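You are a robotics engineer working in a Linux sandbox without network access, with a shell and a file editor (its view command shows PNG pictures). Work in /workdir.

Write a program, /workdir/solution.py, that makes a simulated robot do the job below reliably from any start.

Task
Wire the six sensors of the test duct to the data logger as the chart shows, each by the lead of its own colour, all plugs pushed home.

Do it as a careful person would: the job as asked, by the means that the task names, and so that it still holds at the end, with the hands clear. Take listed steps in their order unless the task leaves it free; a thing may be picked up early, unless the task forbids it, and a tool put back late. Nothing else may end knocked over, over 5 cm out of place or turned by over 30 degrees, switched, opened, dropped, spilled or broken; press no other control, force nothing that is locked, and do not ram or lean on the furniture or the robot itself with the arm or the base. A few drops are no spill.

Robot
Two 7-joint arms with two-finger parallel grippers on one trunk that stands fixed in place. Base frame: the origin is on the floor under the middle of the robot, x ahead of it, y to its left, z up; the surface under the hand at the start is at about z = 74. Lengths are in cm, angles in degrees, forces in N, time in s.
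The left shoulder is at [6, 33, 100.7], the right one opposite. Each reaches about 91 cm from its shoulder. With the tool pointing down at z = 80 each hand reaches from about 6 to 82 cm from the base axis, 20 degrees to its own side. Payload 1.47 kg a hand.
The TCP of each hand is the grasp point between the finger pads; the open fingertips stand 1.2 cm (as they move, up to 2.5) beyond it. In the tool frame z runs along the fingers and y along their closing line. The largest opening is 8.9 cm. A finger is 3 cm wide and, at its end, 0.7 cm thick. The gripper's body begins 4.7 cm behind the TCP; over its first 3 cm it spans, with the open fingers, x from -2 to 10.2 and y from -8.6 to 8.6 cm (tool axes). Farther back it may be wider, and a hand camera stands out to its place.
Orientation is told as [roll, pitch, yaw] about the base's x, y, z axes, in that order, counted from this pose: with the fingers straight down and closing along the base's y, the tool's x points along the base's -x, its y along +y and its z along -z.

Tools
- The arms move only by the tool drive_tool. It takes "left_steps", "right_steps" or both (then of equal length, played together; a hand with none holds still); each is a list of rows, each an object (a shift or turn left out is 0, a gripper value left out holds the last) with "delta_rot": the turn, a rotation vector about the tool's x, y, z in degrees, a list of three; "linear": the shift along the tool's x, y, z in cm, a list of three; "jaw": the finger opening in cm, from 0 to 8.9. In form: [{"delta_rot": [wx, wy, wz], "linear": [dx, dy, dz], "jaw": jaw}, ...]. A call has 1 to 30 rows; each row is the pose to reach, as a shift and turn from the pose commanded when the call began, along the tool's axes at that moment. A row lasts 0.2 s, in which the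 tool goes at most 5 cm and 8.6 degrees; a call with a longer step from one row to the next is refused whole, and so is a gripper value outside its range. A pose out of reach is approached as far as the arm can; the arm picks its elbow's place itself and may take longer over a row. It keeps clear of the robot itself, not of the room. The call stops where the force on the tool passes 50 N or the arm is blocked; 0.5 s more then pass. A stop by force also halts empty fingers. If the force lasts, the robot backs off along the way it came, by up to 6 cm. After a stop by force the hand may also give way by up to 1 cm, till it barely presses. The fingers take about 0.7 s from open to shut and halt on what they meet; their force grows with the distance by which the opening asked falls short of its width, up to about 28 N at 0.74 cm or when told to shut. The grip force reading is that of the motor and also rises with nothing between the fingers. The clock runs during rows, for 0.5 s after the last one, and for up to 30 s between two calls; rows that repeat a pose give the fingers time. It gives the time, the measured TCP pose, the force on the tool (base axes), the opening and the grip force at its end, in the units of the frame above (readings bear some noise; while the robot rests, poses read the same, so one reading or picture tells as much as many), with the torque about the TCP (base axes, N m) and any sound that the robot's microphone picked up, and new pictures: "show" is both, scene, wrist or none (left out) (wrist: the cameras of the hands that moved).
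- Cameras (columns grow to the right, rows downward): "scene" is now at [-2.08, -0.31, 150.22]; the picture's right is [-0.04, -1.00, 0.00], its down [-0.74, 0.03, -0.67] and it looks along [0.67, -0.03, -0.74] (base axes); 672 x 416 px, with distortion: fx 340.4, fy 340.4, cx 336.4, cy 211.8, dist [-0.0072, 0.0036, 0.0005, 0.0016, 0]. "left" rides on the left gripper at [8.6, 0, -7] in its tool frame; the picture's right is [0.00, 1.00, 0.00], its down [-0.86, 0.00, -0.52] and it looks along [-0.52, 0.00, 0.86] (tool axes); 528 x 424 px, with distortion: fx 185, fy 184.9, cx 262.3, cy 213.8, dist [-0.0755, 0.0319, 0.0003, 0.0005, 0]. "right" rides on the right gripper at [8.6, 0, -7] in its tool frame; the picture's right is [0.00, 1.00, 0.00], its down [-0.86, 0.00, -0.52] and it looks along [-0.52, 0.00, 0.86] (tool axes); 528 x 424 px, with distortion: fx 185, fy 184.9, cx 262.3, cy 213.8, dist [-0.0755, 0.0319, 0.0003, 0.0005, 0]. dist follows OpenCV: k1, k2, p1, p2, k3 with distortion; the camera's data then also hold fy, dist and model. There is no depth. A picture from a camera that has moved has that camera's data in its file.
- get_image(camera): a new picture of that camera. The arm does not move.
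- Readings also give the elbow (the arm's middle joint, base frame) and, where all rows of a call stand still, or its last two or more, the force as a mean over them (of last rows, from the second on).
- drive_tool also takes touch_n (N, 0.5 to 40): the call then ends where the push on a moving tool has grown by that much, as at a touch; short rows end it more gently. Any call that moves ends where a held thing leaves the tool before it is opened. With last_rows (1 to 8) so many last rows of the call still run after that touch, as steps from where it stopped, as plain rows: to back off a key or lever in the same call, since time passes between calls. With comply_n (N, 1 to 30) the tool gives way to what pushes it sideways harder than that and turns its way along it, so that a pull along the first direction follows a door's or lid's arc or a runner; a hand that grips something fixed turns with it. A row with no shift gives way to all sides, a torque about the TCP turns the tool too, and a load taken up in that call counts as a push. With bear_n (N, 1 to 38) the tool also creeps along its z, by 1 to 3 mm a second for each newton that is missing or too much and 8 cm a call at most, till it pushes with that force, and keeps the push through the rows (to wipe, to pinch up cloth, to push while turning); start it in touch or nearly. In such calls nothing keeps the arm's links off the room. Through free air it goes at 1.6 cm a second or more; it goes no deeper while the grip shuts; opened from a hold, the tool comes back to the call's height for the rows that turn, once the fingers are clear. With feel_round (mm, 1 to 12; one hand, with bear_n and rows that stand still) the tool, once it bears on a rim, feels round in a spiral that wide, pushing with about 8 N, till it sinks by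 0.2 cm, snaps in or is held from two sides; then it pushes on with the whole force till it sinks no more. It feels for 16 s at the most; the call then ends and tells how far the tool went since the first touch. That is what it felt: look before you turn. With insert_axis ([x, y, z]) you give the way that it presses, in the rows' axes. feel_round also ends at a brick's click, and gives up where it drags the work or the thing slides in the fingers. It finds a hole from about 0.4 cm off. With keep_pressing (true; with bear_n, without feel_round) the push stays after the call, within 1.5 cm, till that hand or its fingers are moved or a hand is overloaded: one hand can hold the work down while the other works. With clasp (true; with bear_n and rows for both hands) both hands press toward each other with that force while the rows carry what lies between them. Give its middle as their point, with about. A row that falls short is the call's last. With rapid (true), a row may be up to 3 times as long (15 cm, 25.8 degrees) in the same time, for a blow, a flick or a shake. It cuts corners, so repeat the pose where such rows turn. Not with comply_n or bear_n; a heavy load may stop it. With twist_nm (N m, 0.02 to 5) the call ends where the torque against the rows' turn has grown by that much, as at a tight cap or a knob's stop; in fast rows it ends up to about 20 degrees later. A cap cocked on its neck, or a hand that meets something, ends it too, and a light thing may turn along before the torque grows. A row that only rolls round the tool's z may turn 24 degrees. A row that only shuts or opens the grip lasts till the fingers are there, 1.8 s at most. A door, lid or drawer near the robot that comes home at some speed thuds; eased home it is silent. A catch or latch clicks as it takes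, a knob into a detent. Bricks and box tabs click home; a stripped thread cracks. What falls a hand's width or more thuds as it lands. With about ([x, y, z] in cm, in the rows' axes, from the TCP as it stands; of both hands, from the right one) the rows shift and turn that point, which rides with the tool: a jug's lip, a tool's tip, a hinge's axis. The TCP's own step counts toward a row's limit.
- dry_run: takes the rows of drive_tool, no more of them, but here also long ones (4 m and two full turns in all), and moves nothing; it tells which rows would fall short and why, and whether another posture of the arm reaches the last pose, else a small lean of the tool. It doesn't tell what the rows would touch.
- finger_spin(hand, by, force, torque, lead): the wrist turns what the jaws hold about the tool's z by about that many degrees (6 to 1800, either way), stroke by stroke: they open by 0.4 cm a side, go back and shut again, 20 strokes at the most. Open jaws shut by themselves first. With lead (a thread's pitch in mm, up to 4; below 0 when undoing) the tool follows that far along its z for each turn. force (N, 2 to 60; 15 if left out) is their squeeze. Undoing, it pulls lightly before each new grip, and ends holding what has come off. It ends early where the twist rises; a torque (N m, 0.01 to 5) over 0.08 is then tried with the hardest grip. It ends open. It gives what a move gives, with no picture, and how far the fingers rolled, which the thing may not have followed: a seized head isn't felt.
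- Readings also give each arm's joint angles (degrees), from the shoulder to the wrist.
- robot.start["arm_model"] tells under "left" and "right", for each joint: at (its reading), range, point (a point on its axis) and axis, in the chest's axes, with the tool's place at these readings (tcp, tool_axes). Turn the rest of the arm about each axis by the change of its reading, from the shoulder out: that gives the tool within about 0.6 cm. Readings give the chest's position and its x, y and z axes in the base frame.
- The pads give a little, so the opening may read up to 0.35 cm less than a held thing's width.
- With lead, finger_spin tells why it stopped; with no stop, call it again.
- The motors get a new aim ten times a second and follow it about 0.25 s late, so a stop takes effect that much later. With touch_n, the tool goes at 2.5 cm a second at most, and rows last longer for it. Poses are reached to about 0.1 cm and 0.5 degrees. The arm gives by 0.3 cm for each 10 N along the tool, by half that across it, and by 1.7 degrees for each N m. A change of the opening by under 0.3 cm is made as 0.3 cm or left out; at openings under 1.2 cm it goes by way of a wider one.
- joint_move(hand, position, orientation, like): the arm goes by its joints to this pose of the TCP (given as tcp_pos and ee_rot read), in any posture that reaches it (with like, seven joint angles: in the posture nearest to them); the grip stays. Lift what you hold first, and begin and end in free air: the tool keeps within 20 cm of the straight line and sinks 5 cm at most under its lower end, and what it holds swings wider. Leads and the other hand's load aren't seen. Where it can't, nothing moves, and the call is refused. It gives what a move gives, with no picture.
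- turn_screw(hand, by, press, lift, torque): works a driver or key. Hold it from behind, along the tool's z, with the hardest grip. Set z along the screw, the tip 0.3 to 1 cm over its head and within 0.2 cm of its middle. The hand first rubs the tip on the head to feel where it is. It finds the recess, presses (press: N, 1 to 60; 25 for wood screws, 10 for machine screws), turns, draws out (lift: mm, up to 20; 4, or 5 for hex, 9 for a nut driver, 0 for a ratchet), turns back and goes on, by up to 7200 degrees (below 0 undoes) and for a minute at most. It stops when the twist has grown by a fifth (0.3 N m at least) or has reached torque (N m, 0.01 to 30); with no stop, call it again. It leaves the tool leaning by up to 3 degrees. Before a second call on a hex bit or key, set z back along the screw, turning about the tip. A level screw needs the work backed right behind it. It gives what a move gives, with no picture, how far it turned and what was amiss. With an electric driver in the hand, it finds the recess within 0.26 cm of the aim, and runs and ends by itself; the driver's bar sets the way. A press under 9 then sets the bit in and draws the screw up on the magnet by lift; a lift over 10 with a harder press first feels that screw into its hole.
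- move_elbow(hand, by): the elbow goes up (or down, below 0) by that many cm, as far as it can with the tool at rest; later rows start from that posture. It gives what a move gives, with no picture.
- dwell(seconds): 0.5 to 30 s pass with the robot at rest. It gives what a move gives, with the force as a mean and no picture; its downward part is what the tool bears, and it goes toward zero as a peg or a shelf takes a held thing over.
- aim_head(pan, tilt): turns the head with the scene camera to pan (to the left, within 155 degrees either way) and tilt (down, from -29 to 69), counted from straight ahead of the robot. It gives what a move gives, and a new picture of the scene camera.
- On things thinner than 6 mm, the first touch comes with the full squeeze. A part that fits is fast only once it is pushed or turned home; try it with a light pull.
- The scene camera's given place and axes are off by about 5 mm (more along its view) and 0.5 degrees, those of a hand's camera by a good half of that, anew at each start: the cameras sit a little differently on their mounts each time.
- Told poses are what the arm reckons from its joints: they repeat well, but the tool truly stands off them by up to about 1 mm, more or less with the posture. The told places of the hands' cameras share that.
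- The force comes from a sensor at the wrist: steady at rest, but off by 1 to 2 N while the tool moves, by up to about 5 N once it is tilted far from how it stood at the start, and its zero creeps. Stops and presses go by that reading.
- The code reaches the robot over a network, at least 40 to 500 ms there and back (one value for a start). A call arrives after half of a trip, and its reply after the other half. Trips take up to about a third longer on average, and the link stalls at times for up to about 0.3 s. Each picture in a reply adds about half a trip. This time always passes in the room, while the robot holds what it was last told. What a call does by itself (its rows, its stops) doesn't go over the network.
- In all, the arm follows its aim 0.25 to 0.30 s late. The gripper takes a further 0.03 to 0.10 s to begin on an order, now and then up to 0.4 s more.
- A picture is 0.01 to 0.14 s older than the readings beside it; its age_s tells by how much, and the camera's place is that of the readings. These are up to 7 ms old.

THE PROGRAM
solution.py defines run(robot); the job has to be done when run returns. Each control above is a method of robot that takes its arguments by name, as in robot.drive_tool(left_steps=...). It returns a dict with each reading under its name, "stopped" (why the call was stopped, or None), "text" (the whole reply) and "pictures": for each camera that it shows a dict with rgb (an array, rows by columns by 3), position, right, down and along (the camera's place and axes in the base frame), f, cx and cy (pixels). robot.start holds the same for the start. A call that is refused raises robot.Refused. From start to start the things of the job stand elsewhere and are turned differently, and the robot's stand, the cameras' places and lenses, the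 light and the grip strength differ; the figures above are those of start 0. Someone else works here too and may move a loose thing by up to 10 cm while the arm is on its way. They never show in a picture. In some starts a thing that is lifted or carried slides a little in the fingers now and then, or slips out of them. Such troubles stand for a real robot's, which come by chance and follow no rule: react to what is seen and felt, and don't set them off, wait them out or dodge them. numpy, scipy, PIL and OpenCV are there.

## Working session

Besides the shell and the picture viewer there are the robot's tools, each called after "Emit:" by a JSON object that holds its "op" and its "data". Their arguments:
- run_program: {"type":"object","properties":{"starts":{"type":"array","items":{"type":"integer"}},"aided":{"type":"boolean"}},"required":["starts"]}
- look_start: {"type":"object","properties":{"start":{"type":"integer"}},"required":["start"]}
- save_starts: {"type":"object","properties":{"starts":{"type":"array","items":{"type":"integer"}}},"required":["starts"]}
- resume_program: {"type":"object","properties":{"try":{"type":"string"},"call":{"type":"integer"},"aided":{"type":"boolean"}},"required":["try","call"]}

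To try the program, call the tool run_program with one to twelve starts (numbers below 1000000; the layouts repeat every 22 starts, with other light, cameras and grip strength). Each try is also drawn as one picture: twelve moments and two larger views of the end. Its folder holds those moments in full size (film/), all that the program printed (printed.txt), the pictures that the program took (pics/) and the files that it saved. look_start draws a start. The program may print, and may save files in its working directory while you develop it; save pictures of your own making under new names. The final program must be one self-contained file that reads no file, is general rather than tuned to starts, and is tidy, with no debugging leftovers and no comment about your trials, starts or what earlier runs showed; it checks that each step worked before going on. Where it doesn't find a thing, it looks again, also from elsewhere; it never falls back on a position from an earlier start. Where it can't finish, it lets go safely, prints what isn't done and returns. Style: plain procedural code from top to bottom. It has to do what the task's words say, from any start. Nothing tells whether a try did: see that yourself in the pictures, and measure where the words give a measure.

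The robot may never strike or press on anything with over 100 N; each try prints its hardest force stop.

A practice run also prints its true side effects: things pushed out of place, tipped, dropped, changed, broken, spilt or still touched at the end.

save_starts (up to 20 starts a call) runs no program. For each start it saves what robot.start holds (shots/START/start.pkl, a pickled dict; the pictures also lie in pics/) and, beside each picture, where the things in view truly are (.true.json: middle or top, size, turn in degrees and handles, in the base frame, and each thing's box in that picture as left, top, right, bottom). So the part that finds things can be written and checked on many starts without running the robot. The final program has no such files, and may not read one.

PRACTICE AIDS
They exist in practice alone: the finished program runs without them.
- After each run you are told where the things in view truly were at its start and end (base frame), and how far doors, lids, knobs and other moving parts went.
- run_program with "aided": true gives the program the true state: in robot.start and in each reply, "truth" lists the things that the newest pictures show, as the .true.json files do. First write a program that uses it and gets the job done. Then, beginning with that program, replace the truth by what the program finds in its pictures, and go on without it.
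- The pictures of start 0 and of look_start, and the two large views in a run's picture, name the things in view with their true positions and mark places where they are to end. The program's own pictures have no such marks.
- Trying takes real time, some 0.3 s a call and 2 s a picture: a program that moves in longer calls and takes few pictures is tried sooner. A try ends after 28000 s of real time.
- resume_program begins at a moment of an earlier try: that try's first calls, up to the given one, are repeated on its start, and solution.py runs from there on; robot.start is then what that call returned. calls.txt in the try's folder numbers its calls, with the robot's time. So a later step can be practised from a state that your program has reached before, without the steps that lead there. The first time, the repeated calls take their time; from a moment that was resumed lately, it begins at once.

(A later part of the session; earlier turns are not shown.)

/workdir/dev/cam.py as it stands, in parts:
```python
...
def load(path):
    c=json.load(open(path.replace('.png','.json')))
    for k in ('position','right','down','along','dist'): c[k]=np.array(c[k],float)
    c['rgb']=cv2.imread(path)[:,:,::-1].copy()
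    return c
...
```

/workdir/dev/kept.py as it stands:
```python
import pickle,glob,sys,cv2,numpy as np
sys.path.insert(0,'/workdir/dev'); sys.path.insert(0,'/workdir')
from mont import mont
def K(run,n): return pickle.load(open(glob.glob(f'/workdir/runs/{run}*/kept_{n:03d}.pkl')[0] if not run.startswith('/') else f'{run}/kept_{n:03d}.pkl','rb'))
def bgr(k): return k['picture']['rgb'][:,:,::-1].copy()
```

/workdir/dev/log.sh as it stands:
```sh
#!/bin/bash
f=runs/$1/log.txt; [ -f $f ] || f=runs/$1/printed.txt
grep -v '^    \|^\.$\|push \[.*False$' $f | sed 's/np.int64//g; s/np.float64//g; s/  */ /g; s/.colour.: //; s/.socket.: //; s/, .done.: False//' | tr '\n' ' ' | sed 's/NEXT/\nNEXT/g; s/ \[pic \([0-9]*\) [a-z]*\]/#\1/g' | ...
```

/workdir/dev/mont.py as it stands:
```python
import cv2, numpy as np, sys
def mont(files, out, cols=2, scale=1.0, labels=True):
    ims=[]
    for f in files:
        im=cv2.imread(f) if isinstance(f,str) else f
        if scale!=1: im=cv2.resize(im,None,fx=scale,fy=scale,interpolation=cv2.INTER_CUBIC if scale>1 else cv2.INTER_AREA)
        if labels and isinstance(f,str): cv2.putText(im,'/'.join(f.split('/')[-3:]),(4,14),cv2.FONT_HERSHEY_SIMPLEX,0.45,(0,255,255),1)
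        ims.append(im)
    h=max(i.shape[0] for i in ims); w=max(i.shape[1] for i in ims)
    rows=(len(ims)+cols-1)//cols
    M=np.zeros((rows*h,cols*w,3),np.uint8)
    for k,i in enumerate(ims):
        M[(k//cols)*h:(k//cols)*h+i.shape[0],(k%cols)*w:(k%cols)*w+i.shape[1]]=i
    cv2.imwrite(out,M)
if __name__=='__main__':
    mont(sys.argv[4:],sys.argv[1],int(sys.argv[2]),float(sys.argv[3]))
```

```bash
cd /workdir && cat src/50_plugs.py src/60_grasp.py
```

```text
# ---------------------------------------------------------------- finding the plugs

def bench_view(cam, rig, middle, size, cell, jaw=None, height=PLUG_RADIUS):
    """A level map of what the camera shows around middle: each lead colour, dark spots, and what is in sight."""
    corner = np.array([middle[0] - size[0] / 2, middle[1] - size[1] / 2, rig[2] + height])
    points = plane_points(corner, [1, 0, 0], [0, 1, 0], size[0], size[1], cell)
    image, seen = rectify(cam, points)
    if jaw is not None:
        seen &= ~hidden_by_hand(cam, points, jaw)
    depth, left, _ = np.moveaxis(base_to_rig(rig, points), -1, 0)
    bench = seen & (depth < -1) & (depth > -31) & (np.abs(left + 5) < 55)
    if bench.sum() < 100:
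        bench = seen | ~seen.any()
    image = cv2.GaussianBlur(image, (0, 0), 0.07 / cell)
    balanced = image / (np.median(image[bench], 0) + 1)
    grey = np.where(seen, np.clip(100 * balanced.mean(-1), 0, 255), 100).astype(np.uint8)
    broad = cv2.morphologyEx(grey, cv2.MORPH_OPEN, np.ones((2 * round(1.4 / cell) + 1,) * 2, np.uint8))
    ground = np.maximum(cv2.medianBlur(grey, 2 * round(2.6 / cell) + 1), broad)
    shade = balanced / (ground[..., None] / 100 + 0.02)
    vivid, hue = chroma(shade), hue_of(shade)
    maps = {name: vivid * ramp(hue, low - 3, low + 3) * ramp(hue, high + 3, high - 3)
            for name, (low, high) in HUES.items()}
    maps['white'] = np.clip(shade.min(-1) - 1 - vivid, 0, None)
    for name, amount in maps.items():
        full = max(0.3, 0.85 * cv2.GaussianBlur(amount, (0, 0), 0.3 / cell)[bench].max())
        maps[name] = ramp(amount, 0.08, full) * seen
    busy = np.maximum(ramp(vivid, 0.2, 0.45), ramp(shade.min(-1), 1.2, 1.5))
    return {'corner': corner[:2], 'cell': cell, 'maps': maps, 'depth': depth, 'left': left,
            'seen': seen, 'shade': shade,  # DEV
            'dark': ramp(shade.mean(-1), 0.95, 0.5) * seen, 'busy': busy * seen}


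def read_view(view, layer, poses, spots):
    """A map's values at spots (along, across) of a plug in each of these poses (x, y, yaw)."""
    poses = np.atleast_2d(poses)
    cos, sin = np.cos(np.radians(poses[:, 2:])), np.sin(np.radians(poses[:, 2:]))
    places = np.stack([poses[:, :1] + cos * spots[:, 0] - sin * spots[:, 1],
                       poses[:, 1:2] + sin * spots[:, 0] + cos * spots[:, 1]], -1)
    return sample(layer, (places - view['corner']) / view['cell'])


def patch(along, across, step=0.2):
    """Spots that fill a box (along: from, to) and its mirror image (across: from, to) about a plug's axis."""
    rows, columns = (np.linspace(low, high, max(1, round((high - low) / step) + 1)) for low, high in (along, across))
    return np.array([[row, side * column] for row in rows for column in columns for side in (1, -1)])


def plug_scores(view, colour, poses):
    """How well a coloured body, a dark boot and the start of a cord fit at these poses of the body's middle."""
    def mean(layer, along, across):
        return read_view(view, layer, poses, patch(along, across)).mean(1)
    tint = view['maps'][colour]
    body = mean(tint, (-1.0, 1.0), (0.1, 0.65)) - 0.7 * mean(tint, (-1.0, 1.0), (0.9, 1.5))
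    ends = mean(tint, (-2.0, -1.3), (0.1, 0.7)) + (colour != 'white') * mean(tint, (1.3, 1.9), (0.1, 0.7))
    boot = mean(view['dark'], (-1.95, -1.25), (0.0, 0.25)) - 0.5 * mean(view['dark'], (-1.95, -1.25), (0.6, 1.0))
    cord = mean(tint, (-3.4, -2.4), (0.05, 0.1)) - mean(tint, (-3.4, -2.4), (0.5, 0.9))
    collar = mean(view['maps']['white'], (1.3, 2.3), (0.0, 0.25))
    return body - 0.3 * ends + 0.6 * boot + 0.35 * cord + 0.25 * collar


def fit_plug(view, colour, pose, spans):
    """The best pose near this one, sought in ever finer steps (cm, degrees), and its score."""
    for shift, turn, turns in spans:
        steps = np.arange(-2, 3) * shift
        poses = pose + np.stack(np.meshgrid(steps, steps, np.arange(-turns, turns + 1) * turn), -1).reshape(-1, 3)
        scores = plug_scores(view, colour, poses)
        pose = poses[scores.argmax()]
    return np.r_[pose[:2], wrap(pose[2])], float(scores.max())


def find_plugs(view, colour, least):
    """Loose plugs of this colour in the view, the clearest first, each with its pose (x, y, yaw) and score."""
    cell = view['cell']
    blobs = cv2.GaussianBlur(view['maps'][colour].astype(np.float32), (0, 0), 0.55 / cell)
    peaks = blobs == cv2.dilate(blobs, np.ones((2 * round(0.8 / cell) + 1,) * 2, np.uint8))
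    fixtures = (view['depth'] > -0.8) & (view['left'] > -43) & (view['left'] < 34) | (view['depth'] < -34)
    rows, columns = np.nonzero(peaks & (blobs > 0.3) & ~fixtures)
    plugs = []
    for k in np.argsort(-blobs[rows, columns])[:30]:
        place = view['corner'] + cell * np.array([columns[k], rows[k]])
        pose, score = fit_plug(view, colour, np.r_[place, 0], [(0.3, 18, 10)])
        if score > 0.7 * least:
            pose, score = fit_plug(view, colour, pose, [(0.12, 5, 3), (0.04, 1.5, 3)])
        if score > least:
            plugs.append({'colour': colour, 'pose': pose, 'score': score})
    plugs.sort(key=lambda plug: -plug['score'])
    boots = [plug['pose'][:2] - 1.6 * heading(plug['pose'][2])[:2] for plug in plugs]
    return [plug for k, plug in enumerate(plugs) if all(np.linalg.norm(boots[k] - other) > 2.2 for other in boots[:k])]


def locate(robot, world, hand, colour, near, radius):
    """The plug of this colour that the hand's camera shows within radius of a place, if any, and the view."""
    cam = camera(look(robot, world, hand), world['mount'][hand])
    view = bench_view(cam, world['rig'][hand], near, (2 * radius + 12,) * 2, 0.1, JAW)
    plugs = [plug for plug in find_plugs(view, colour, 1.05) if np.linalg.norm(plug['pose'][:2] - near[:2]) < radius]
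    print('  locate', colour, [(p['pose'].round(2).tolist(), round(p['score'], 2)) for p in plugs])  # DEV
    return max(plugs, key=lambda plug: plug['score'], default=None), view


# ---------------------------------------------------------------- taking a plug from the bench

def hand_outline():
    """Points on the fingers, the gripper's body and the hand camera, in the tool's frame."""
    points = []
    for z in np.arange(2.5, -12.1, -0.68):
        wide, thick = np.interp(-z, [-2.5, 0, 4.3], [1.9, 2.7, 6.4]), np.interp(-z, [1, 4.3], [1.5, 2.2])
        points += [[x, y, z] for x in np.array([-1, 0, 1]) * np.interp(-z, [1, 4.3], [1.5, 0.7]) for y in (-wide, wide)]
        points += [[x, y, z] for x in (-thick, thick) for y in np.linspace(-1, 1, 7) * min(wide, 4)]
    points += [[x, y, z] for x in (5, 7.5, 10.2) for y in (-2.4, -1, 0, 1, 2.4) for z in (-4.7, -7, -10)]
    return np.array(points + [[-5.7, y, z] for y in (-2.5, 0, 2.5) for z in (-8.6, -11)])


def clearance(world, hand, poses):
    """The least gap between the hand in these poses and the logger, the sensors and what is plugged in."""
    boxes = [[[0, -3.2, -1], [14, 32.5, LOGGER_TOP]], [[0, -41.2, -1], [14, -3.2, SENSOR_TOP]]]
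    for end in world['ends']:
        if end['done']:
            middle = np.array([-2.1, SOCKET_LEFT[end['socket']], SOCKET_HEIGHT])
            boxes.append([middle - [2.1, 0.75, 0.75], middle + [2.1, 0.75, 0.75]])
    boxes, outline = np.array(boxes), hand_outline()
    points = base_to_rig(world['rig'][hand], np.concatenate([pose[:3] + outline @ tool_axes(pose).T for pose in poses]))
    gaps = np.maximum(boxes[:, 0] - points[:, None], points[:, None] - boxes[:, 1])
    return np.linalg.norm(np.maximum(gaps, 0), axis=-1).min()


def hand_yaw(hand, yaw):
    """The same heading, counted the way round that this hand's wrist can turn."""
    return wrap(yaw - 140 * SIDE[hand]) + 140 * SIDE[hand]


def bench_pose(rig, place, angles, jaw):
    """The pose with the fingertips on the bench and their middle line through a plug's axis at place."""
    axes = tool_axes(np.r_[0, 0, 0, angles])
    tips = np.array([[x, side * (jaw / 2 + 0.7), 2.5] for x in (-1.5, 1.5) for side in (1, -1)])
    height = -(tips @ axes[2]).min()
    return np.r_[place[:2] - axes[:2, 2] * (PLUG_RADIUS - height) / axes[2, 2], rig[2] + height, angles]


def grasp_pose(world, hand, plug, style):
    """The most upright pose round the plug that keeps the hand off the rig, or None."""
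    place = plug['pose'][:2] - 0.15 * heading(plug['pose'][2])[:2]
    yaw = hand_yaw(hand, plug['pose'][2] + style['flip'])
    for lean, pitch in [(lean, style['pitch']) for lean in (0, 5, -5, 10, -10, 14, -14)] + [(0, -11), (8, -11), (-8, -11)]:
        pose = bench_pose(world['rig'][hand], place, [yaw, lean, pitch], JAW)
        if clearance(world, hand, [backed(pose, back) for back in (0, 1.5, 3, 5.5)]) > 0.45:
            return pose
    return None


def hover_pose(world, hand, plug, style):
    yaw = hand_yaw(hand, plug['pose'][2] + style['flip'])
    return np.r_[plug['pose'][:2], world['rig'][hand][2] + TRAVEL_HEIGHT, yaw, 0, style['pitch']]


def rise(robot, world, hand):
    """Draw the hand back along its fingers to the travelling height."""
    pose = world['pose'][hand]
    climb = max(0.0, world['rig'][hand][2] + TRAVEL_HEIGHT - pose[2])
    return move(robot, world, {hand: [backed(pose, climb / -tool_axes(pose)[2, 2])]})


def rake(robot, world, hand, plug):
    """With shut, slanting fingers, draw a plug that lies too near the rig out on to the open bench."""
    rig = world['rig'][hand]
    depth, left, _ = base_to_rig(rig, np.r_[plug['pose'][:2], rig[2]])
    angles = [rig[3] + 90 * SIDE[hand], -39 * SIDE[hand], 0]
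    towards_cord = -np.sign(np.sin(np.radians(plug['pose'][2] - rig[3])))
    for aside in np.array([0.4, 1.5, -1.5, 3, 4.5, 6]) * towards_cord:
        start = bench_pose(rig, rig_to_base(rig, [min(depth + 1.9, -1.4), left + aside, 0]), angles, 0)
        if clearance(world, hand, [shifted(start, [0, 0, up] - 1.2 * heading(rig[3])) for up in (0, 2, 4)]) > 0:
            break
    else:
        return False
    print('  rake', round(depth, 1), round(left, 1), aside)  # DEV
    high = rig[2] + TRAVEL_HEIGHT
    if not move(robot, world, {hand: [at_height(start, high), shifted(start, 2.2 * UP)]}, jaw=0, exact=True):
        drive(robot, world, {hand: [shifted(start, -0.3 * UP)]}, step=0.3, touch_n=4)
        low = shifted(world['pose'][hand], 0.15 * UP)
        drawn = shifted(low, -max(2.5, depth + 7.2) * heading(rig[3]))
        drive(robot, world, {hand: [low, drawn]}, step=0.6, rest=1)
    away = shifted(world['pose'][hand], 0.5 * heading(rig[3]) + UP)
    move(robot, world, {hand: [away, at_height(away, high)]})
    return True


def close_on_plug(robot, world, hand, pose, crowded):
    """Feel down to the bench and shut the fingers; they stay above any cord beside the plug if it is crowded."""
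    if move(robot, world, {hand: [backed(pose, 1.9)]}, exact=True):
        return False
    drive(robot, world, {hand: [backed(pose, -0.3)]}, step=0.28, touch_n=3)
    touched = measured(world, hand)[0][2] - pose[2]
    print('  touched', round(touched, 2), 'crowded', crowded)  # DEV
    if touched > 0.75:
        return False
    for lift in (0.08, 0.42)[crowded:]:
        drive(robot, world, {hand: [backed(pose, max(lift, touched + 0.05))]}, jaw=JAW)
        width = set_jaw(robot, world, hand, 0)
        print('  width', width, force(world, hand))  # DEV
        if 1.2 < width < 1.62:
            return True
        set_jaw(robot, world, hand, JAW)
    return False


def pick_up(robot, world, hand, plug, style):
    """Look at the plug from above and from close by, and grip it. Gives its pin's tip in the tool's frame, or None."""
    for _ in range(5):
        rise(robot, world, hand)
        if move(robot, world, {hand: [hover_pose(world, hand, plug, style)]}, jaw=JAW, rest=1, show='wrist'):
            return None
        plug = locate(robot, world, hand, plug['colour'], plug['pose'], 11)[0]
        if plug is None:
            return None
        pose = grasp_pose(world, hand, plug, style)
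        if pose is None:
            if not rake(robot, world, hand, plug):
                return None
            continue
        if move(robot, world, {hand: [backed(pose, 13), backed(pose, 5.5)]}, rest=1, show='wrist'):
            return None
        close, view = locate(robot, world, hand, plug['colour'], plug['pose'], 1.5)
        if close is None or abs(wrap(close['pose'][2] - plug['pose'][2])) > 15:
            continue
        plug, pose = close, grasp_pose(world, hand, close, style)
        if pose is None:
            continue
        beside = read_view(view, view['busy'], plug['pose'], patch((-1.8, 1.5), (1.15, 1.7), 0.14))
        print('  grasp', pose.round(2), 'beside', round(float(beside.mean()), 3))  # DEV
        if not close_on_plug(robot, world, hand, pose, bool(beside.mean() > 0.03)):
            return None
        place, axes = measured(world, hand)
        tip = np.r_[plug['pose'][:2], world['rig'][hand][2] + PLUG_RADIUS] + PIN_TIP * heading(plug['pose'][2])
        return {'tip': (axes.T @ (tip - place)) * [1, 0, 1], 'pitch': pose[5], 'from': pose}
    return None


def holding(world, hand):
    return 1.1 < world['reply'][hand + '_gripper_width'] < 1.7


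def put_down(robot, world, hand, pose):
    """Lay the held plug on the bench at a grasp's pose and let go."""
    height = world['rig'][hand][2] + CARRY_HEIGHT
    if holding(world, hand):
        move(robot, world, {hand: [at_height(world['pose'][hand], height), backed(pose, height - pose[2]),
                                   backed(pose, 2.0)]}, step=3)
    if holding(world, hand) and pose_error(world, hand, pose)[0] < 3:
        drive(robot, world, {hand: [pose]}, step=0.3, touch_n=3)
    set_jaw(robot, world, hand, JAW)
```

```bash
cd /workdir && cat src/70_insert.py src/90_run.py; cat dev/lib.py
```

```text
# ---------------------------------------------------------------- plugging in

def socket_pose(rig, socket, grip, depth, offset=(0.0, 0.0)):
    """The pose that has the held pin's tip this deep in a socket, offset to the left and upward."""
    pose = np.r_[0, 0, 0, rig[3], grip['lean'], grip['pitch']]
    tip = rig_to_base(rig, [depth, SOCKET_LEFT[socket] + offset[0], SOCKET_HEIGHT + 0.08 + offset[1]])
    return shifted(pose, tip - tool_axes(pose) @ grip['tip'])


def tip_place(world, hand, grip):
    place, axes = measured(world, hand)
    return base_to_rig(world['rig'][hand], place + axes @ grip['tip'])


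def socket_style(robot, world, hand, socket):
    """How this hand has to slant to push into a socket with reach to spare, or None if it can't."""
    if (hand, socket) not in world['styles']:
        rig = world['rig'][hand]
        away = np.sign(socket_points(rig)[socket][1] - 33 * SIDE[hand])
        world['styles'][hand, socket] = None
        for lean, pitch in ((0, -5), (12, -5), (22, -5), (26, -10)):
            style = {'lean': lean * away, 'pitch': pitch, 'flip': 0, 'tip': np.array([-3.0, 0, 2.0])}
            if in_reach(robot, world, hand, [shifted(socket_pose(rig, socket, style, -4), 6 * UP),
                                             socket_pose(rig, socket, style, -1), socket_pose(rig, socket, style, 4.5)]):
                world['styles'][hand, socket] = style
                break
    return world['styles'][hand, socket]


def find_hole(robot, world, hand, socket, grip):
    """Touch the panel with the pin and press lightly here and there till it sinks in. Gives depth and offset."""
    rig = world['rig'][hand]
    offset = np.array([world['aside'][hand], 0.0])
    touched = drive(robot, world, {hand: [socket_pose(rig, socket, grip, 1.3, offset)]}, step=0.2, touch_n=3)
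    face = tip_place(world, hand, grip)[0]
    print('  face', round(face, 2), force(world, hand), bool(touched))  # DEV
    if not touched or not holding(world, hand) or not -0.9 < face < 0.7:
        return None
    path = []
    for spot in offset + 0.36 * np.array([(0, 0), (0, 1), (0, -1), (1, 0), (-1, 0), (0, 2), (0, -2), (1, 1), (-1, 1),
                                          (1, -1), (-1, -1), (2, 0), (-2, 0), (0, 3), (0, -3)]):
        path += [socket_pose(rig, socket, grip, face - 0.3, spot)] * bool(path) * 2
        drive(robot, world, {hand: path + [socket_pose(rig, socket, grip, face + 0.55, spot)]}, step=0.3, rest=1)
        sunk = tip_place(world, hand, grip)[0] - face
        print('  probe', spot.round(2), round(sunk, 2), force(world, hand))  # DEV
        if not holding(world, hand):
            return None
        if sunk > 0.12:
            return face, spot
        path = [socket_pose(rig, socket, grip, face - 0.3, spot)] * 2
    return None


def push_home(robot, world, hand):
    """Push on along the socket, harder and harder, till the plug snaps in."""
    inward = heading(world['rig'][hand][3])
    for advance in [0.7] + [0.25] * 8:
        if 'snap' in world['reply']['text'] or -force(world, hand) @ inward > 42 or not holding(world, hand):
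            break
        if drive(robot, world, {hand: [shifted(world['pose'][hand], advance * inward)]}, step=0.2, rest=1):
            break
        print('  push', base_to_rig(world['rig'][hand], measured(world, hand)[0]).round(2), force(world, hand), 'snap' in world['reply']['text'])  # DEV
    return 'snap' in world['reply']['text']


def let_go(robot, world, hand):
    """Take the push off, open the fingers and draw them clear."""
    place = measured(world, hand)[0]
    drive(robot, world, {hand: [np.r_[place, world['pose'][hand][3:]]]}, step=0.5)
    set_jaw(robot, world, hand, JAW)
    rise(robot, world, hand)


def plug_in(robot, world, hand, socket, grip):
    """Carry the held plug to its socket and push it home; if that fails, lay it down again."""
    rig, start = world['rig'][hand], world['pose'][hand]
    height = rig[2] + CARRY_HEIGHT
    before = socket_pose(rig, socket, grip, -1.1, (world['aside'][hand], 0))
    above = at_height(socket_pose(rig, socket, grip, -3.0), height)
    stopped = move(robot, world, {hand: [backed(start, 2), backed(start, height - start[2]), above,
                                         shifted(before, UP - 0.5 * heading(rig[3])), before]},
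                   step=3, exact=True, rest=1, show='wrist')
    look(robot, world, hand)  # DEV
    hole = None if stopped or not holding(world, hand) else find_hole(robot, world, hand, socket, grip)
    if hole and push_home(robot, world, hand):
        found = tip_place(world, hand, grip) - [0, SOCKET_LEFT[socket], SOCKET_HEIGHT]
        print('  seated', hand, socket, found.round(2), 'travel', round(found[0] - hole[0], 2))  # DEV
        world['aside'][hand] += 0.6 * (found[1] - world['aside'][hand])
        let_go(robot, world, hand)
        return True
    depth = tip_place(world, hand, grip)[0]
    if depth > -1:
        move(robot, world, {hand: [shifted(world['pose'][hand], -(depth + 4) * heading(rig[3]))]}, step=0.5)
    put_down(robot, world, hand, grip['from'])
    return False


# ---------------------------------------------------------------- the job

def own_hand(socket):
    return 'left' if socket < CHANNELS else 'right'


def setbacks(world, plug):
    """How often a plug has been tried in vain at about this place."""
    return sum(colour == plug['colour'] and np.linalg.norm(place - plug['pose'][:2]) < 3
               for colour, place in world['setbacks'])


def pair_up(world, plugs):
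    """Give each open connection one of the plugs seen: of two loose ends, the left one goes to the logger."""
    rig, pairs = world['rig']['left'], []
    for colour in COLOURS:
        ends = [end for end in world['ends'] if end['colour'] == colour and not end['done']]
        seen = sorted((plug for plug in plugs if plug['colour'] == colour),
                      key=lambda plug: 0.2 * setbacks(world, plug) - plug['score'])[:len(ends)]
        for plug in seen:
            plug['depth'], plug['left'], _ = base_to_rig(rig, np.r_[plug['pose'][:2], rig[2]])
        if len(seen) < len(ends) and seen and seen[0]['left'] < -5:
            ends = ends[1:]
        pairs += zip(ends, sorted(seen, key=lambda plug: -plug['left']))
    return pairs


def next_pair(world, pairs):
    """Work outward from the rig, and don't fill a socket over a plug that still lies under it."""
    def cost(pair):
        end, plug = pair
        covered = [other['depth'] > -11 and abs(other['left'] - SOCKET_LEFT[end['socket']]) < 5
                   for _, other in pairs if other is not plug]
        return -plug['depth'] + 12 * sum(covered) + 10 * setbacks(world, plug)
    return min(pairs, key=cost)


def loose_plugs(robot, world):
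    """The loose plugs of the leads not yet connected, as the head sees them."""
    rig = world['rig']['left']
    view = bench_view(camera(look(robot, world, 'scene')), rig, rig_to_base(rig, [-13, -5, 0]), (48, 140), 0.2)
    colours = {end['colour'] for end in world['ends'] if not end['done']}
    return [plug for colour in colours for plug in find_plugs(view, colour, 0.65)]


def connect(robot, world, end, plug):
    """Take this plug to its socket. Tells whether it has snapped in."""
    for hand in sorted(HANDS, key=lambda hand: hand != own_hand(end['socket'])):
        style = socket_style(robot, world, hand, end['socket'])
        if style and in_reach(robot, world, hand, [hover_pose(world, hand, plug, style),
                                                   backed(hover_pose(world, hand, plug, style), -14)]):
            break
    else:
        return False
    grip = pick_up(robot, world, hand, plug, style)
    done = bool(grip) and plug_in(robot, world, hand, end['socket'], {**style, **grip})
    park(robot, world, [hand], show='scene')
    return done


def run(robot):
    world = {'reply': robot.start, 'pose': {hand: np.zeros(6) for hand in HANDS}, 'rig': {}, 'mount': {},
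             'aside': {hand: 0.0 for hand in HANDS}, 'styles': {}, 'setbacks': []}
    for hand in HANDS:
        adopt_measured(world, hand)
    if not survey_rig(robot, world):
        print('Nothing is wired: the logger and the sensors were not found.')
        return
    world['ends'] = read_wiring(robot, world)
    park(robot, world, ['right'], show='scene')
    if world['ends'] is None:
        print('Nothing is wired: the chart could not be read.')
        return
    for _ in range(20):
        pairs = pair_up(world, loose_plugs(robot, world))
        if not pairs:
            break
        end, plug = next_pair(world, pairs)
        print('NEXT', world['reply']['time'], end, plug['pose'].round(1), round(plug['score'], 2), len(pairs))  # DEV
        end['done'] = connect(robot, world, end, plug)
        if not end['done']:
            world['setbacks'].append((plug['colour'], plug['pose'][:2]))
    print('.\n' * 200 + 'DONE', sum(end['done'] for end in world['ends']), 'setbacks', len(world['setbacks']))  # DEV
import sys,glob,pickle
sys.path.insert(0,'/workdir/dev')
from kept import *
src=''.join(open(p).read() for p in sorted(glob.glob('/workdir/src/[1-8]*.py')))
def keep(*a): pass
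def trace(*a): pass
exec(compile(src,'src','exec'))
def show(ims,cols=2,scale=1.0,out='/tmp/v.png'):
    mont([np.clip(i,0,255).astype(np.uint8)[:,:,::-1].copy() if i.ndim==3 else cv2.cvtColor(np.clip(i,0,255).astype(np.uint8),cv2.COLOR_GRAY2BGR) for i in ims],out,cols,scale)
```

View /workdir/start0/pics/000_scene.png

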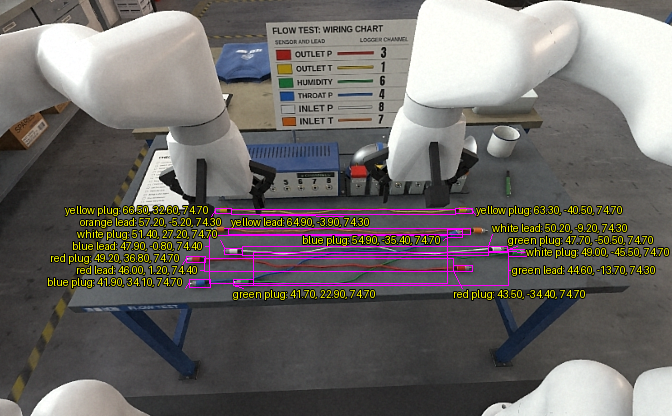

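```bash
cd /workdir && ls runs runs/008_start0 | head -60; dev/log.sh 008_start0 420 | head -30; cat dev/kept.py dev/t_scene.py
```

```text
runs:
003_start0
004_start0
005_start0
006_start11
006_start14
006_start17
006_start4
007_start0
008_start0
008_start4

runs/008_start0:
calls.txt
film
film.png
kept_000.pkl
kept_001.pkl
kept_002.pkl
kept_003.pkl
kept_004.pkl
kept_005.pkl
kept_006.pkl
kept_007.pkl
kept_008.pkl
kept_009.pkl
kept_010.pkl
kept_011.pkl
kept_012.pkl
kept_013.pkl
kept_014.pkl
kept_015.pkl
kept_016.pkl
kept_017.pkl
kept_018.pkl
kept_019.pkl
kept_020.pkl
kept_021.pkl
kept_022.pkl
kept_023.pkl
kept_024.pkl
kept_025.pkl
kept_026.pkl
kept_027.pkl
kept_028.pkl
kept_029.pkl
kept_030.pkl
kept_031.pkl
kept_032.pkl
kept_033.pkl
kept_034.pkl
kept_035.pkl
kept_036.pkl
kept_037.pkl
kept_038.pkl
kept_039.pkl
kept_040.pkl
kept_041.pkl
kept_042.pkl
kept_043.pkl
#0 rough [70.95 -0.5 74. 0.5 ] 0.93 #1 #2 #3 #4 #5 #6 #7 #8 calibrated [70.46 -0.11 73.99 0.04] [-0.04 -0. 0.8 0.02 0.09 0.14] [9, 5, 7, 5] 0.3 calibrated [70.47 -0.12 73.97 -0.04] [ 0.15 -0.19 -0.14 -0.24 0.15 0.06] [8, 3, 6, 4] 0.36 #9 chart ['red', 'yellow', 'green', 'blue', 'white', 'orange'] [3 1 6 4 8 7] [0.96 0.98 0.95 0.95 0.97 0.94] [0.13 0.23 0.02 0.09 0.07 0.14] #10 
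NEXT 24.8 {'yellow', 9} [ 65.5 -40.7 -87. ] 1.23 12 #11  locate yellow [([63.29, -39.7, -93.5], 1.57)] #12  locate yellow [([63.37, -39.84, -92.0], 1.83)]  grasp [ 63.38 -39.52 76.59 -92. 0. -5. ] beside 0.0  touched 0.07 crowded False  width 1.48 [0. 0.3 0.3] #13  face 0.39 [ 0.9 1. -0.5] True  probe [0. 0.] 0.24 [-5.2 1.8 -1. ]  push [ -2. -14.89 7. ] [-13.2 -0.1 1.9] True  seated right 9 [1.25 0.03 0.01] travel 0.
NEXT 55.9 {'orange', (6)} [60.7 30.7 86.5] 1.28 11 #15  locate orange [([59.21, 31.4, 86.5], 1.76)] #16  locate orange [([59.21, 31.58, 87.0], 1.87)]  grasp [59.19 31.27 76.61 87. 0. -5. ] beside 0.0  touched 0.04 crowded False  width 1.4 [0.2 0.4 0. ] #17  face 0.49 [ 0.5 -0.5 -0.8] True  probe [0. 0.] 0.19 [-7.5 2.1 1.5]  push [-1.82 4.16 6.97] [-15.7 5.1 3.7] True  seated left 6 [ 1.32 -0.03 -0.02] travel 0.83 #18
NEXT 89.0 {'yellow', (0)} [ 67.3 31.3 101.5] 1.21 10 #19  locate yellow [([65.65, 31.98, 104.5], 1.8)]  rake -4.8 32.1 -0.4 #20  locate yellow [([64.75, 32.52, 111.5], 1.74)] #21  locate yellow [([64.73, 32.72, 110.0], 1.75)]  grasp [ 64.48 32.27 76.9 110. -10. -5. ] beside 0.0  touched -0.02 crowded False  width 1.44 [-0.5 0.1 -0.1] #22  face 0.38 [-0.3 -0.1 0.1] True  probe [-0.02 0. ] 0.29 [-5.4 0.3 1.1]  push [-1
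NEXT 130.4 {'orange', 13} [ 57.3 -43.6 -93.5] 1.26 9 #24  locate orange [([55.29, -42.6, -98.0], 1.58)] #25  locate orange [([55.27, -42.64, -96.5], 1.67)]  grasp [ 55.3 -42.33 76.59 -96.5 0. -5. ] beside 0.0  touched 0.06 crowded False  width 1.4 [0.2 0.6 0.3] #26  face 0.33 [ 0.3 0.8 -0.1] True  probe [0.02 0. ] 0.27 [-7.7 0.8 2.5]  push [ -2.02 -38.87 7. ] [-14.7 1.2 5.4] True  seated right 13 [1.22 0.03 0.06] tra
NEXT 160.3 {'blue', 11} [ 56.6 -35.8 -70.5] 1.4 8 #28  locate blue [([54.73, -34.98, -73.5], 1.53)] #29  locate blue [([54.79, -35.08, -72.0], 1.7)]  grasp [ 54.69 -34.78 76.59 -72. 0. -5. ] beside 0.0  touched 0.05 crowded False  width 1.4 [0.3 0.3 0.1] #30  face 0.37 [ 0.8 0.4 -0.4] True  probe [0.02 0. ] 0.18 [-6.8 -0.1 1.4]  push [ -2.11 -26.87 7.04] [-11.6 -0.7 2.5] True  seated right 11 [1.09 0.04 0.01] travel 
NEXT 188.7 {'white', (7)} [52.6 25.8 82. ] 1.69 7 #32  locate white [([51.03, 26.44, 83.5], 1.79)] #33  locate white [([51.07, 26.62, 83.5], 1.94)]  grasp [51.03 26.31 76.61 83.5 0. -5. ] beside 0.001  touched 0.04 crowded False  width 1.4 [-0.3 -0.2 0.1] #34  face 0.38 [ 0.5 -0.6 -0.3] True  probe [-0.02 0. ] 0.22 [-7.7 2.9 1.6]  push [-2.06 -0.04 6.97] [-15.8 5.8 3.9] True  seated left 7 [ 1.22 -0.04 0.02] travel 0
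NEXT 220.6 {'red', (2)} [50.6 35.3 83.5] 1.35 6 #36  locate red [([49.15, 36.04, 85.0], 1.82)] #37  locate red [([49.19, 36.24, 85.0], 1.85)]  grasp [49.16 35.93 76.61 85. 0. -5. ] beside 0.0  touched 0.03 crowded False  width 1.4 [-0.2 0.3 0.4] #38  face 0.47 [ 0. -0.3 -0.2] True  probe [-0.03 0. ] 0.23 [-7.5 1.3 1.5]  push [-1.95 21.01 7.02] [-15.7 2.7 3.7] True  seated left 2 [1.32 0.01 0.03] travel 0.85 #39 
NEXT 252.2 {'white', 12} [ 50.2 -46.8 -88. ] 1.64 5 #40  locate white [([48.27, -45.86, -90.0], 1.59)] #41  locate white [([48.31, -45.92, -90.0], 1.66)]  grasp [ 48.31 -45.6 76.59 -90. 0. -5. ] beside 0.107  touched 0.07 crowded True  width 1.55 [ 0.3 0.2 -0.2] #42  face -1.18 [-3.3 0.9 -1.3] True #43 
NEXT 285.5 {'green', 10} [ 49.6 -50.8 -88.5] 1.37 5 #44  locate green [([47.63, -49.76, -90.0], 1.57)] #45  locate green [([47.63, -49.86, -90.0], 1.64)]  grasp [ 47.63 -49.54 76.59 -90. 0. -5. ] beside 0.01  touched 0.06 crowded False  width 1.4 [0.1 0.3 0.2] #46  face 0.39 [ 2.5 0.2 -1.1] True  probe [0.04 0. ] 0.1 [-8.2 -1.2 1.4]  probe [0.04 0.36] 0.1 [-6.1 -0.3 -3. ]  probe [ 0.04 -0.36] -0.14 [-16. -2.4 6. ]  p
NEXT 361.8 {'red', 8} [ 44.9 -34.1 -70.5] 1.45 5 #48  locate red [([43.17, -33.28, -72.0], 1.55)] #49  locate red [([43.19, -33.42, -72.0], 1.73)]  grasp [ 43.09 -33.12 76.59 -72. 0. -5. ] beside 0.188  touched 0.39 crowded True  width 1.4 [-0.1 0.2 -0.5] #50  face 0.26 [-0.2 0.1 -0.3] True  probe [0.04 0. ] 0.36 [-4.6 -0.2 -0.1]  push [-2.01 -8.86 7.31] [-9.3 -1.5 1.2] True  seated right 8 [1.16 0.04 0. ] travel 0.9
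NEXT 389.3 {'blue', (3)} [43.9 30.3 91.5] 1.42 4 #52  locate blue [([42.45, 31.16, 92.0], 1.83)] #53  locate blue [([42.45, 31.24, 93.5], 1.88)]  grasp [42.46 30.93 76.61 93.5 0. -5. ] beside 0.0  touched 0.05 crowded False  width 1.4 [-0.2 -0.3 0.5] #54  face 0.43 [ 0.3 -0.2 -0.3] True  probe [-0. 0.] 0.2 [-6.2 0.7 2.7]  push [-1.95 16.76 7.01] [-12.2 1.9 5.5] True  seated left 3 [ 1.17 -0.03 0.05] travel 0.75 #55 
NEXT 418.5 {'green', (5)} [43.5 21.7 83.5] 1.42 3 #56  locate green [([42.05, 22.48, 85.0], 1.87)] #57  locate green [([42.05, 22.66, 86.5], 1.88)]  grasp [42.03 22.35 76.61 86.5 0. -5. ] beside 0.0  touched 0.06 crowded False  width 1.4 [-0.3 -0.2 0.3] #58  face 0.79 [ 1.4 -0.9 -1.4] True #59 
NEXT 450.7 {'white', 12} [ 51.1 -47.2 -101.5] 1.47 3 #60  locate white [([49.17, -46.36, -103.0], 1.58)] #61  locate white [([49.15, -46.42, -103.0], 1.65)]  grasp [ 49.22 -46.11 76.59 -103. 0. -5. ] beside 0.078  touched 0.25 crowded True  width 1.4 [-0.1 0.2 0.3] #62 #63 
NEXT 477.1 {'green', 10} [ 49.3 -50.9 -75.5] 1.33 3 #64  locate green [([47.37, -49.88, -77.0], 1.52)] #65  locate green [([47.39, -49.96, -77.0], 1.61)]  grasp [ 47.31 -49.65 76.59 -77. 0. -5. ] beside 0.032  touched 1.44 crowded True #66 
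NEXT 487.0 {'green', (5)} [43.6 21.7 83.5] 1.45 3 #67  locate green [([42.07, 22.52, 85.0], 1.87)] #68  locate green [([42.15, 22.76, 85.0], 1.86)]  grasp [42.12 22.45 76.61 85. 0. -5. ] beside 0.0  touched 0.07 crowded False  width 1.4 [0. 0.4 1.5] #69  face 0.53 [ 0.1 -0.3 -0.1] True  probe [-0.02 0. ] 0.32 [-5.7 1.1 2.4]  push [-1.88 8.34 7.14] [-11.4 2.4 4. ] True  seated left 5 [ 1.33 -0.04 0.06] travel 0.8 #70 
NEXT 515.7 {'white', 12} [ 51.1 -47.5 -95. ] 1.41 2 #71  locate white [([49.13, -46.54, -98.0], 1.57)] #72  locate white [([49.11, -46.66, -98.0], 1.69)]  grasp [ 49.15 -46.35 76.59 -98. 0. -5. ] beside 0.0  touched 0.06 crowded False  width 1.4 [0.4 0.2 0.1] #73 #74 
NEXT 540.5 {'green', 10} [ 49.1 -50.4 -73.5] 1.3 2 #75  locate green [([47.17, -49.48, -75.5], 1.53)] #76  locate green [([47.23, -49.6, -75.5], 1.6)]  grasp [ 47.15 -49.29 76.59 -75.5 0. -5. ] beside 0.037  touched 1.36 crowded True #77 
NEXT 550.0 {'green', 10} [ 44.2 -22. -98.5] 0.7 2 #78  locate green [] #79 
NEXT 557.7 {'green', 10} [ 50.2 -3.6 -91.5] 0.71 2 #80  locate green [] #81 
NEXT 567.2 {'green', 10} [ 78.6 -59.4 159. ] 0.72 2 DONE 10 setbacks 10 

import pickle,glob,sys,cv2,numpy as np
sys.path.insert(0,'/workdir/dev'); sys.path.insert(0,'/workdir')
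from mont import mont
def K(run,n): return pickle.load(open(glob.glob(f'/workdir/runs/{run}*/kept_{n:03d}.pkl')[0] if not run.startswith('/') else f'{run}/kept_{n:03d}.pkl','rb'))
def bgr(k): return k['picture']['rgb'][:,:,::-1].copy()
import sys; sys.path.insert(0,'/workdir/dev')
from lib import *
import time
np.set_printoptions(suppress=True,precision=2,linewidth=150)
cals=pickle.load(open('/workdir/dev/cals006.pkl','rb'))
ims=[]
def draw(view,plugs,k=2):
    im=cv2.resize(np.clip(view['shade']*100*view['seen'][...,None],0,255).astype(np.uint8),None,fx=k,fy=k,interpolation=cv2.INTER_CUBIC)
    for p in plugs:
        c=((p['pose'][:2]-view['corner'])/view['cell']+0.5)*k; d=heading(p['pose'][2])[:2]/view['cell']*k; n=np.array([-d[1],d[0]])
        cv2.polylines(im,[np.int32([c+2.9*d,c+1.1*d+1.1*n,c-2.1*d+1.1*n,c-2.1*d-1.1*n,c+1.1*d-1.1*n])],True,(255,0,255),1)
        cv2.putText(im,'%s%.2f'%(p['colour'][0],p['score']),tuple(np.int32(c+[8,-8])),0,0.4,(0,255,255),1)
    return im
if __name__=='__main__':
  for s in (4,11,14,17):
    r='006_start%d'%s
    rig=cals[s]['left'][0]; t=time.time()
    view=bench_view(camera(K(r,0)['picture']),rig,rig_to_base(rig,[-15,-5,0]),(44,140),0.2)
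    plugs=[p for c in COLOURS for p in find_plugs(view,c,0.55)]
    print(s,round(time.time()-t,2),' | '.join(c[0]+' '+' '.join('%.2f'%p['score'] for p in plugs if p['colour']==c)[:19] for c in COLOURS))
    ims.append(draw(view,plugs,1.3))
  show(ims,4)
```

```bash
cd /workdir && cat dev/arm.py; nproc; free -g | head -2; cat shots/0/pics/*scene.true.json | python3 -c "
import json,sys
d=json.load(sys.stdin)
for t in (d if isinstance(d,list) else d.get('things',d)): print(str(t)[:260])
" | head -40
```

```text
import pickle, numpy as np
from scipy.spatial.transform import Rotation as Rot
from scipy.optimize import least_squares
st=pickle.load(open('/workdir/shots/0/start.pkl','rb'))
def fk(h,q):
    m=st['arm_model'][h];R=np.eye(3);t=np.zeros(3);pts=[]
    for a,p,ax,qi in zip(m['at'],m['point'],m['axis'],q):
        ax=np.array(ax)/np.linalg.norm(ax);Ri=Rot.from_rotvec(ax*np.radians(qi-a)).as_matrix()
        pts.append(R@np.array(p)+t+[0,0,100.71])
        t=t+R@(np.array(p)-Ri@p);R=R@Ri
    return R@m['tcp']+t+[0,0,100.71],R@np.array(m['tool_axes']).T,pts
def axes(pose): return Rot.from_euler('ZXY', pose[3:6], degrees=True).as_matrix() @ np.diag([-1.,1,-1])
def ik(h,pose,q0,fix=None,bounds=True):
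    Rt=axes(pose);rg=np.array(st['arm_model'][h]['range'])
    def f(q):
        p,R,_=fk(h,q);r=np.r_[p-pose[:3],Rot.from_matrix(R.T@Rt).as_rotvec(degrees=True)*.5,(q-q0)*1e-3]
        if fix is not None: r=np.r_[r,(q[fix[0]]-fix[1])*.2]
        return r
    s=least_squares(f,np.clip(q0,rg[:,0]+1,rg[:,1]-1),bounds=(rg[:,0],rg[:,1]) if bounds else (-np.inf,np.inf))
    return s.x,np.linalg.norm(s.fun[:6])
if __name__=='__main__':
    for y in (-10,-25,-35,-45,-55):
      for x in (58,68,72):
        out=[]
        for j3 in (0,-30,-60,-90):
            q,e=ik('right',np.array([x,y,81,0,0,-5.]),np.array([20,30,-20,100,6,47,-170.]),(2,j3),False)
            out.append('j7 %6.1f e%.1f elb z%3.0f'%(q[6],e,fk('right',q)[2][3][2]))
        print(x,y,' | '.join(out))
2
               total        used        free      shared  buff/cache   available
Mem:               3           0           3           0           0           3
{'name': 'red lead', 'centre': [46.0, 1.2, 74.4], 'corners': [[49.0, 34.0, 74.7], [49.0, 34.0, 74.7], [43.6, -31.6, 74.7], [43.6, -31.6, 74.7]], 'top_z': 74.7, 'box': [204, 258, 453, 271]}
{'name': 'red plug', 'centre': [49.2, 36.8, 74.7], 'size': [1.5, 1.5, 4.0], 'yaw': -4.0, 'tilt': 90, 'foot_top_z': [73.7, 75.7], 'box': [186, 256, 205, 262]}
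{'name': 'red plug', 'centre': [43.5, -34.4, 74.7], 'size': [1.5, 1.5, 4.0], 'yaw': 180.0, 'tilt': 90, 'foot_top_z': [73.7, 75.7], 'box': [453, 265, 472, 271]}
{'name': 'yellow lead', 'centre': [64.9, -3.9, 74.3], 'corners': [[66.4, 29.8, 74.7], [66.4, 29.8, 74.7], [63.4, -37.7, 74.7], [63.4, -37.7, 74.7]], 'top_z': 74.7, 'box': [231, 209, 455, 214]}
{'name': 'yellow plug', 'centre': [66.5, 32.6, 74.7], 'size': [1.5, 1.5, 4.0], 'yaw': 178.0, 'tilt': 90, 'foot_top_z': [74.0, 75.5], 'box': [215, 208, 231, 213]}
{'name': 'yellow plug', 'centre': [63.3, -40.5, 74.7], 'size': [1.5, 1.5, 4.0], 'yaw': -3.0, 'tilt': 90, 'foot_top_z': [74.0, 75.5], 'box': [455, 208, 472, 213]}
{'name': 'green lead', 'centre': [44.6, -13.7, 74.3], 'corners': [[47.6, -47.7, 74.7], [41.7, 20.1, 74.7], [41.7, 20.1, 74.7], [47.6, -47.7, 74.7]], 'top_z': 74.7, 'box': [253, 252, 508, 285]}
{'name': 'green plug', 'centre': [41.7, 22.9, 74.7], 'size': [1.5, 1.5, 4.0], 'yaw': 0.0, 'tilt': 90, 'foot_top_z': [73.9, 75.6], 'box': [233, 279, 253, 285]}
{'name': 'green plug', 'centre': [47.7, -50.5, 74.7], 'size': [1.5, 1.5, 4.0], 'yaw': -178.0, 'tilt': 90, 'foot_top_z': [74.0, 75.5], 'box': [508, 249, 526, 256]}
{'name': 'blue lead', 'centre': [47.9, -0.8, 74.4], 'corners': [[54.1, -32.8, 74.7], [42.2, 31.3, 74.7], [42.2, 31.3, 74.7], [54.1, -32.8, 74.7]], 'top_z': 74.7, 'box': [209, 235, 447, 283]}
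{'name': 'blue plug', 'centre': [41.9, 34.1, 74.7], 'size': [1.5, 1.5, 4.0], 'yaw': -174.0, 'tilt': 90, 'foot_top_z': [73.7, 75.7], 'box': [189, 279, 210, 287]}
{'name': 'blue plug', 'centre': [54.9, -35.4, 74.7], 'size': [1.5, 1.5, 4.0], 'yaw': 18.0, 'tilt': 90, 'foot_top_z': [73.7, 75.7], 'box': [447, 229, 462, 237]}
{'name': 'white lead', 'centre': [50.2, -9.2, 74.3], 'corners': [[51.3, 24.4, 74.7], [51.3, 24.4, 74.7], [49.0, -42.8, 74.7], [49.0, -42.8, 74.7]], 'top_z': 74.7, 'box': [242, 246, 488, 255]}
{'name': 'white plug', 'centre': [51.4, 27.2, 74.7], 'size': [1.5, 1.5, 4.0], 'yaw': -3.0, 'tilt': 90, 'foot_top_z': [74.0, 75.5], 'box': [224, 248, 242, 254]}
{'name': 'white plug', 'centre': [49.0, -45.5, 74.7], 'size': [1.5, 1.5, 4.0], 'yaw': -4.0, 'tilt': 90, 'foot_top_z': [74.0, 75.5], 'box': [488, 246, 507, 251]}
{'name': 'orange lead', 'centre': [57.2, -5.2, 74.3], 'corners': [[59.1, 29.4, 74.7], [59.1, 29.4, 74.7], [55.8, -39.8, 74.7], [55.8, -39.8, 74.7]], 'top_z': 74.7, 'box': [228, 228, 470, 234]}
```

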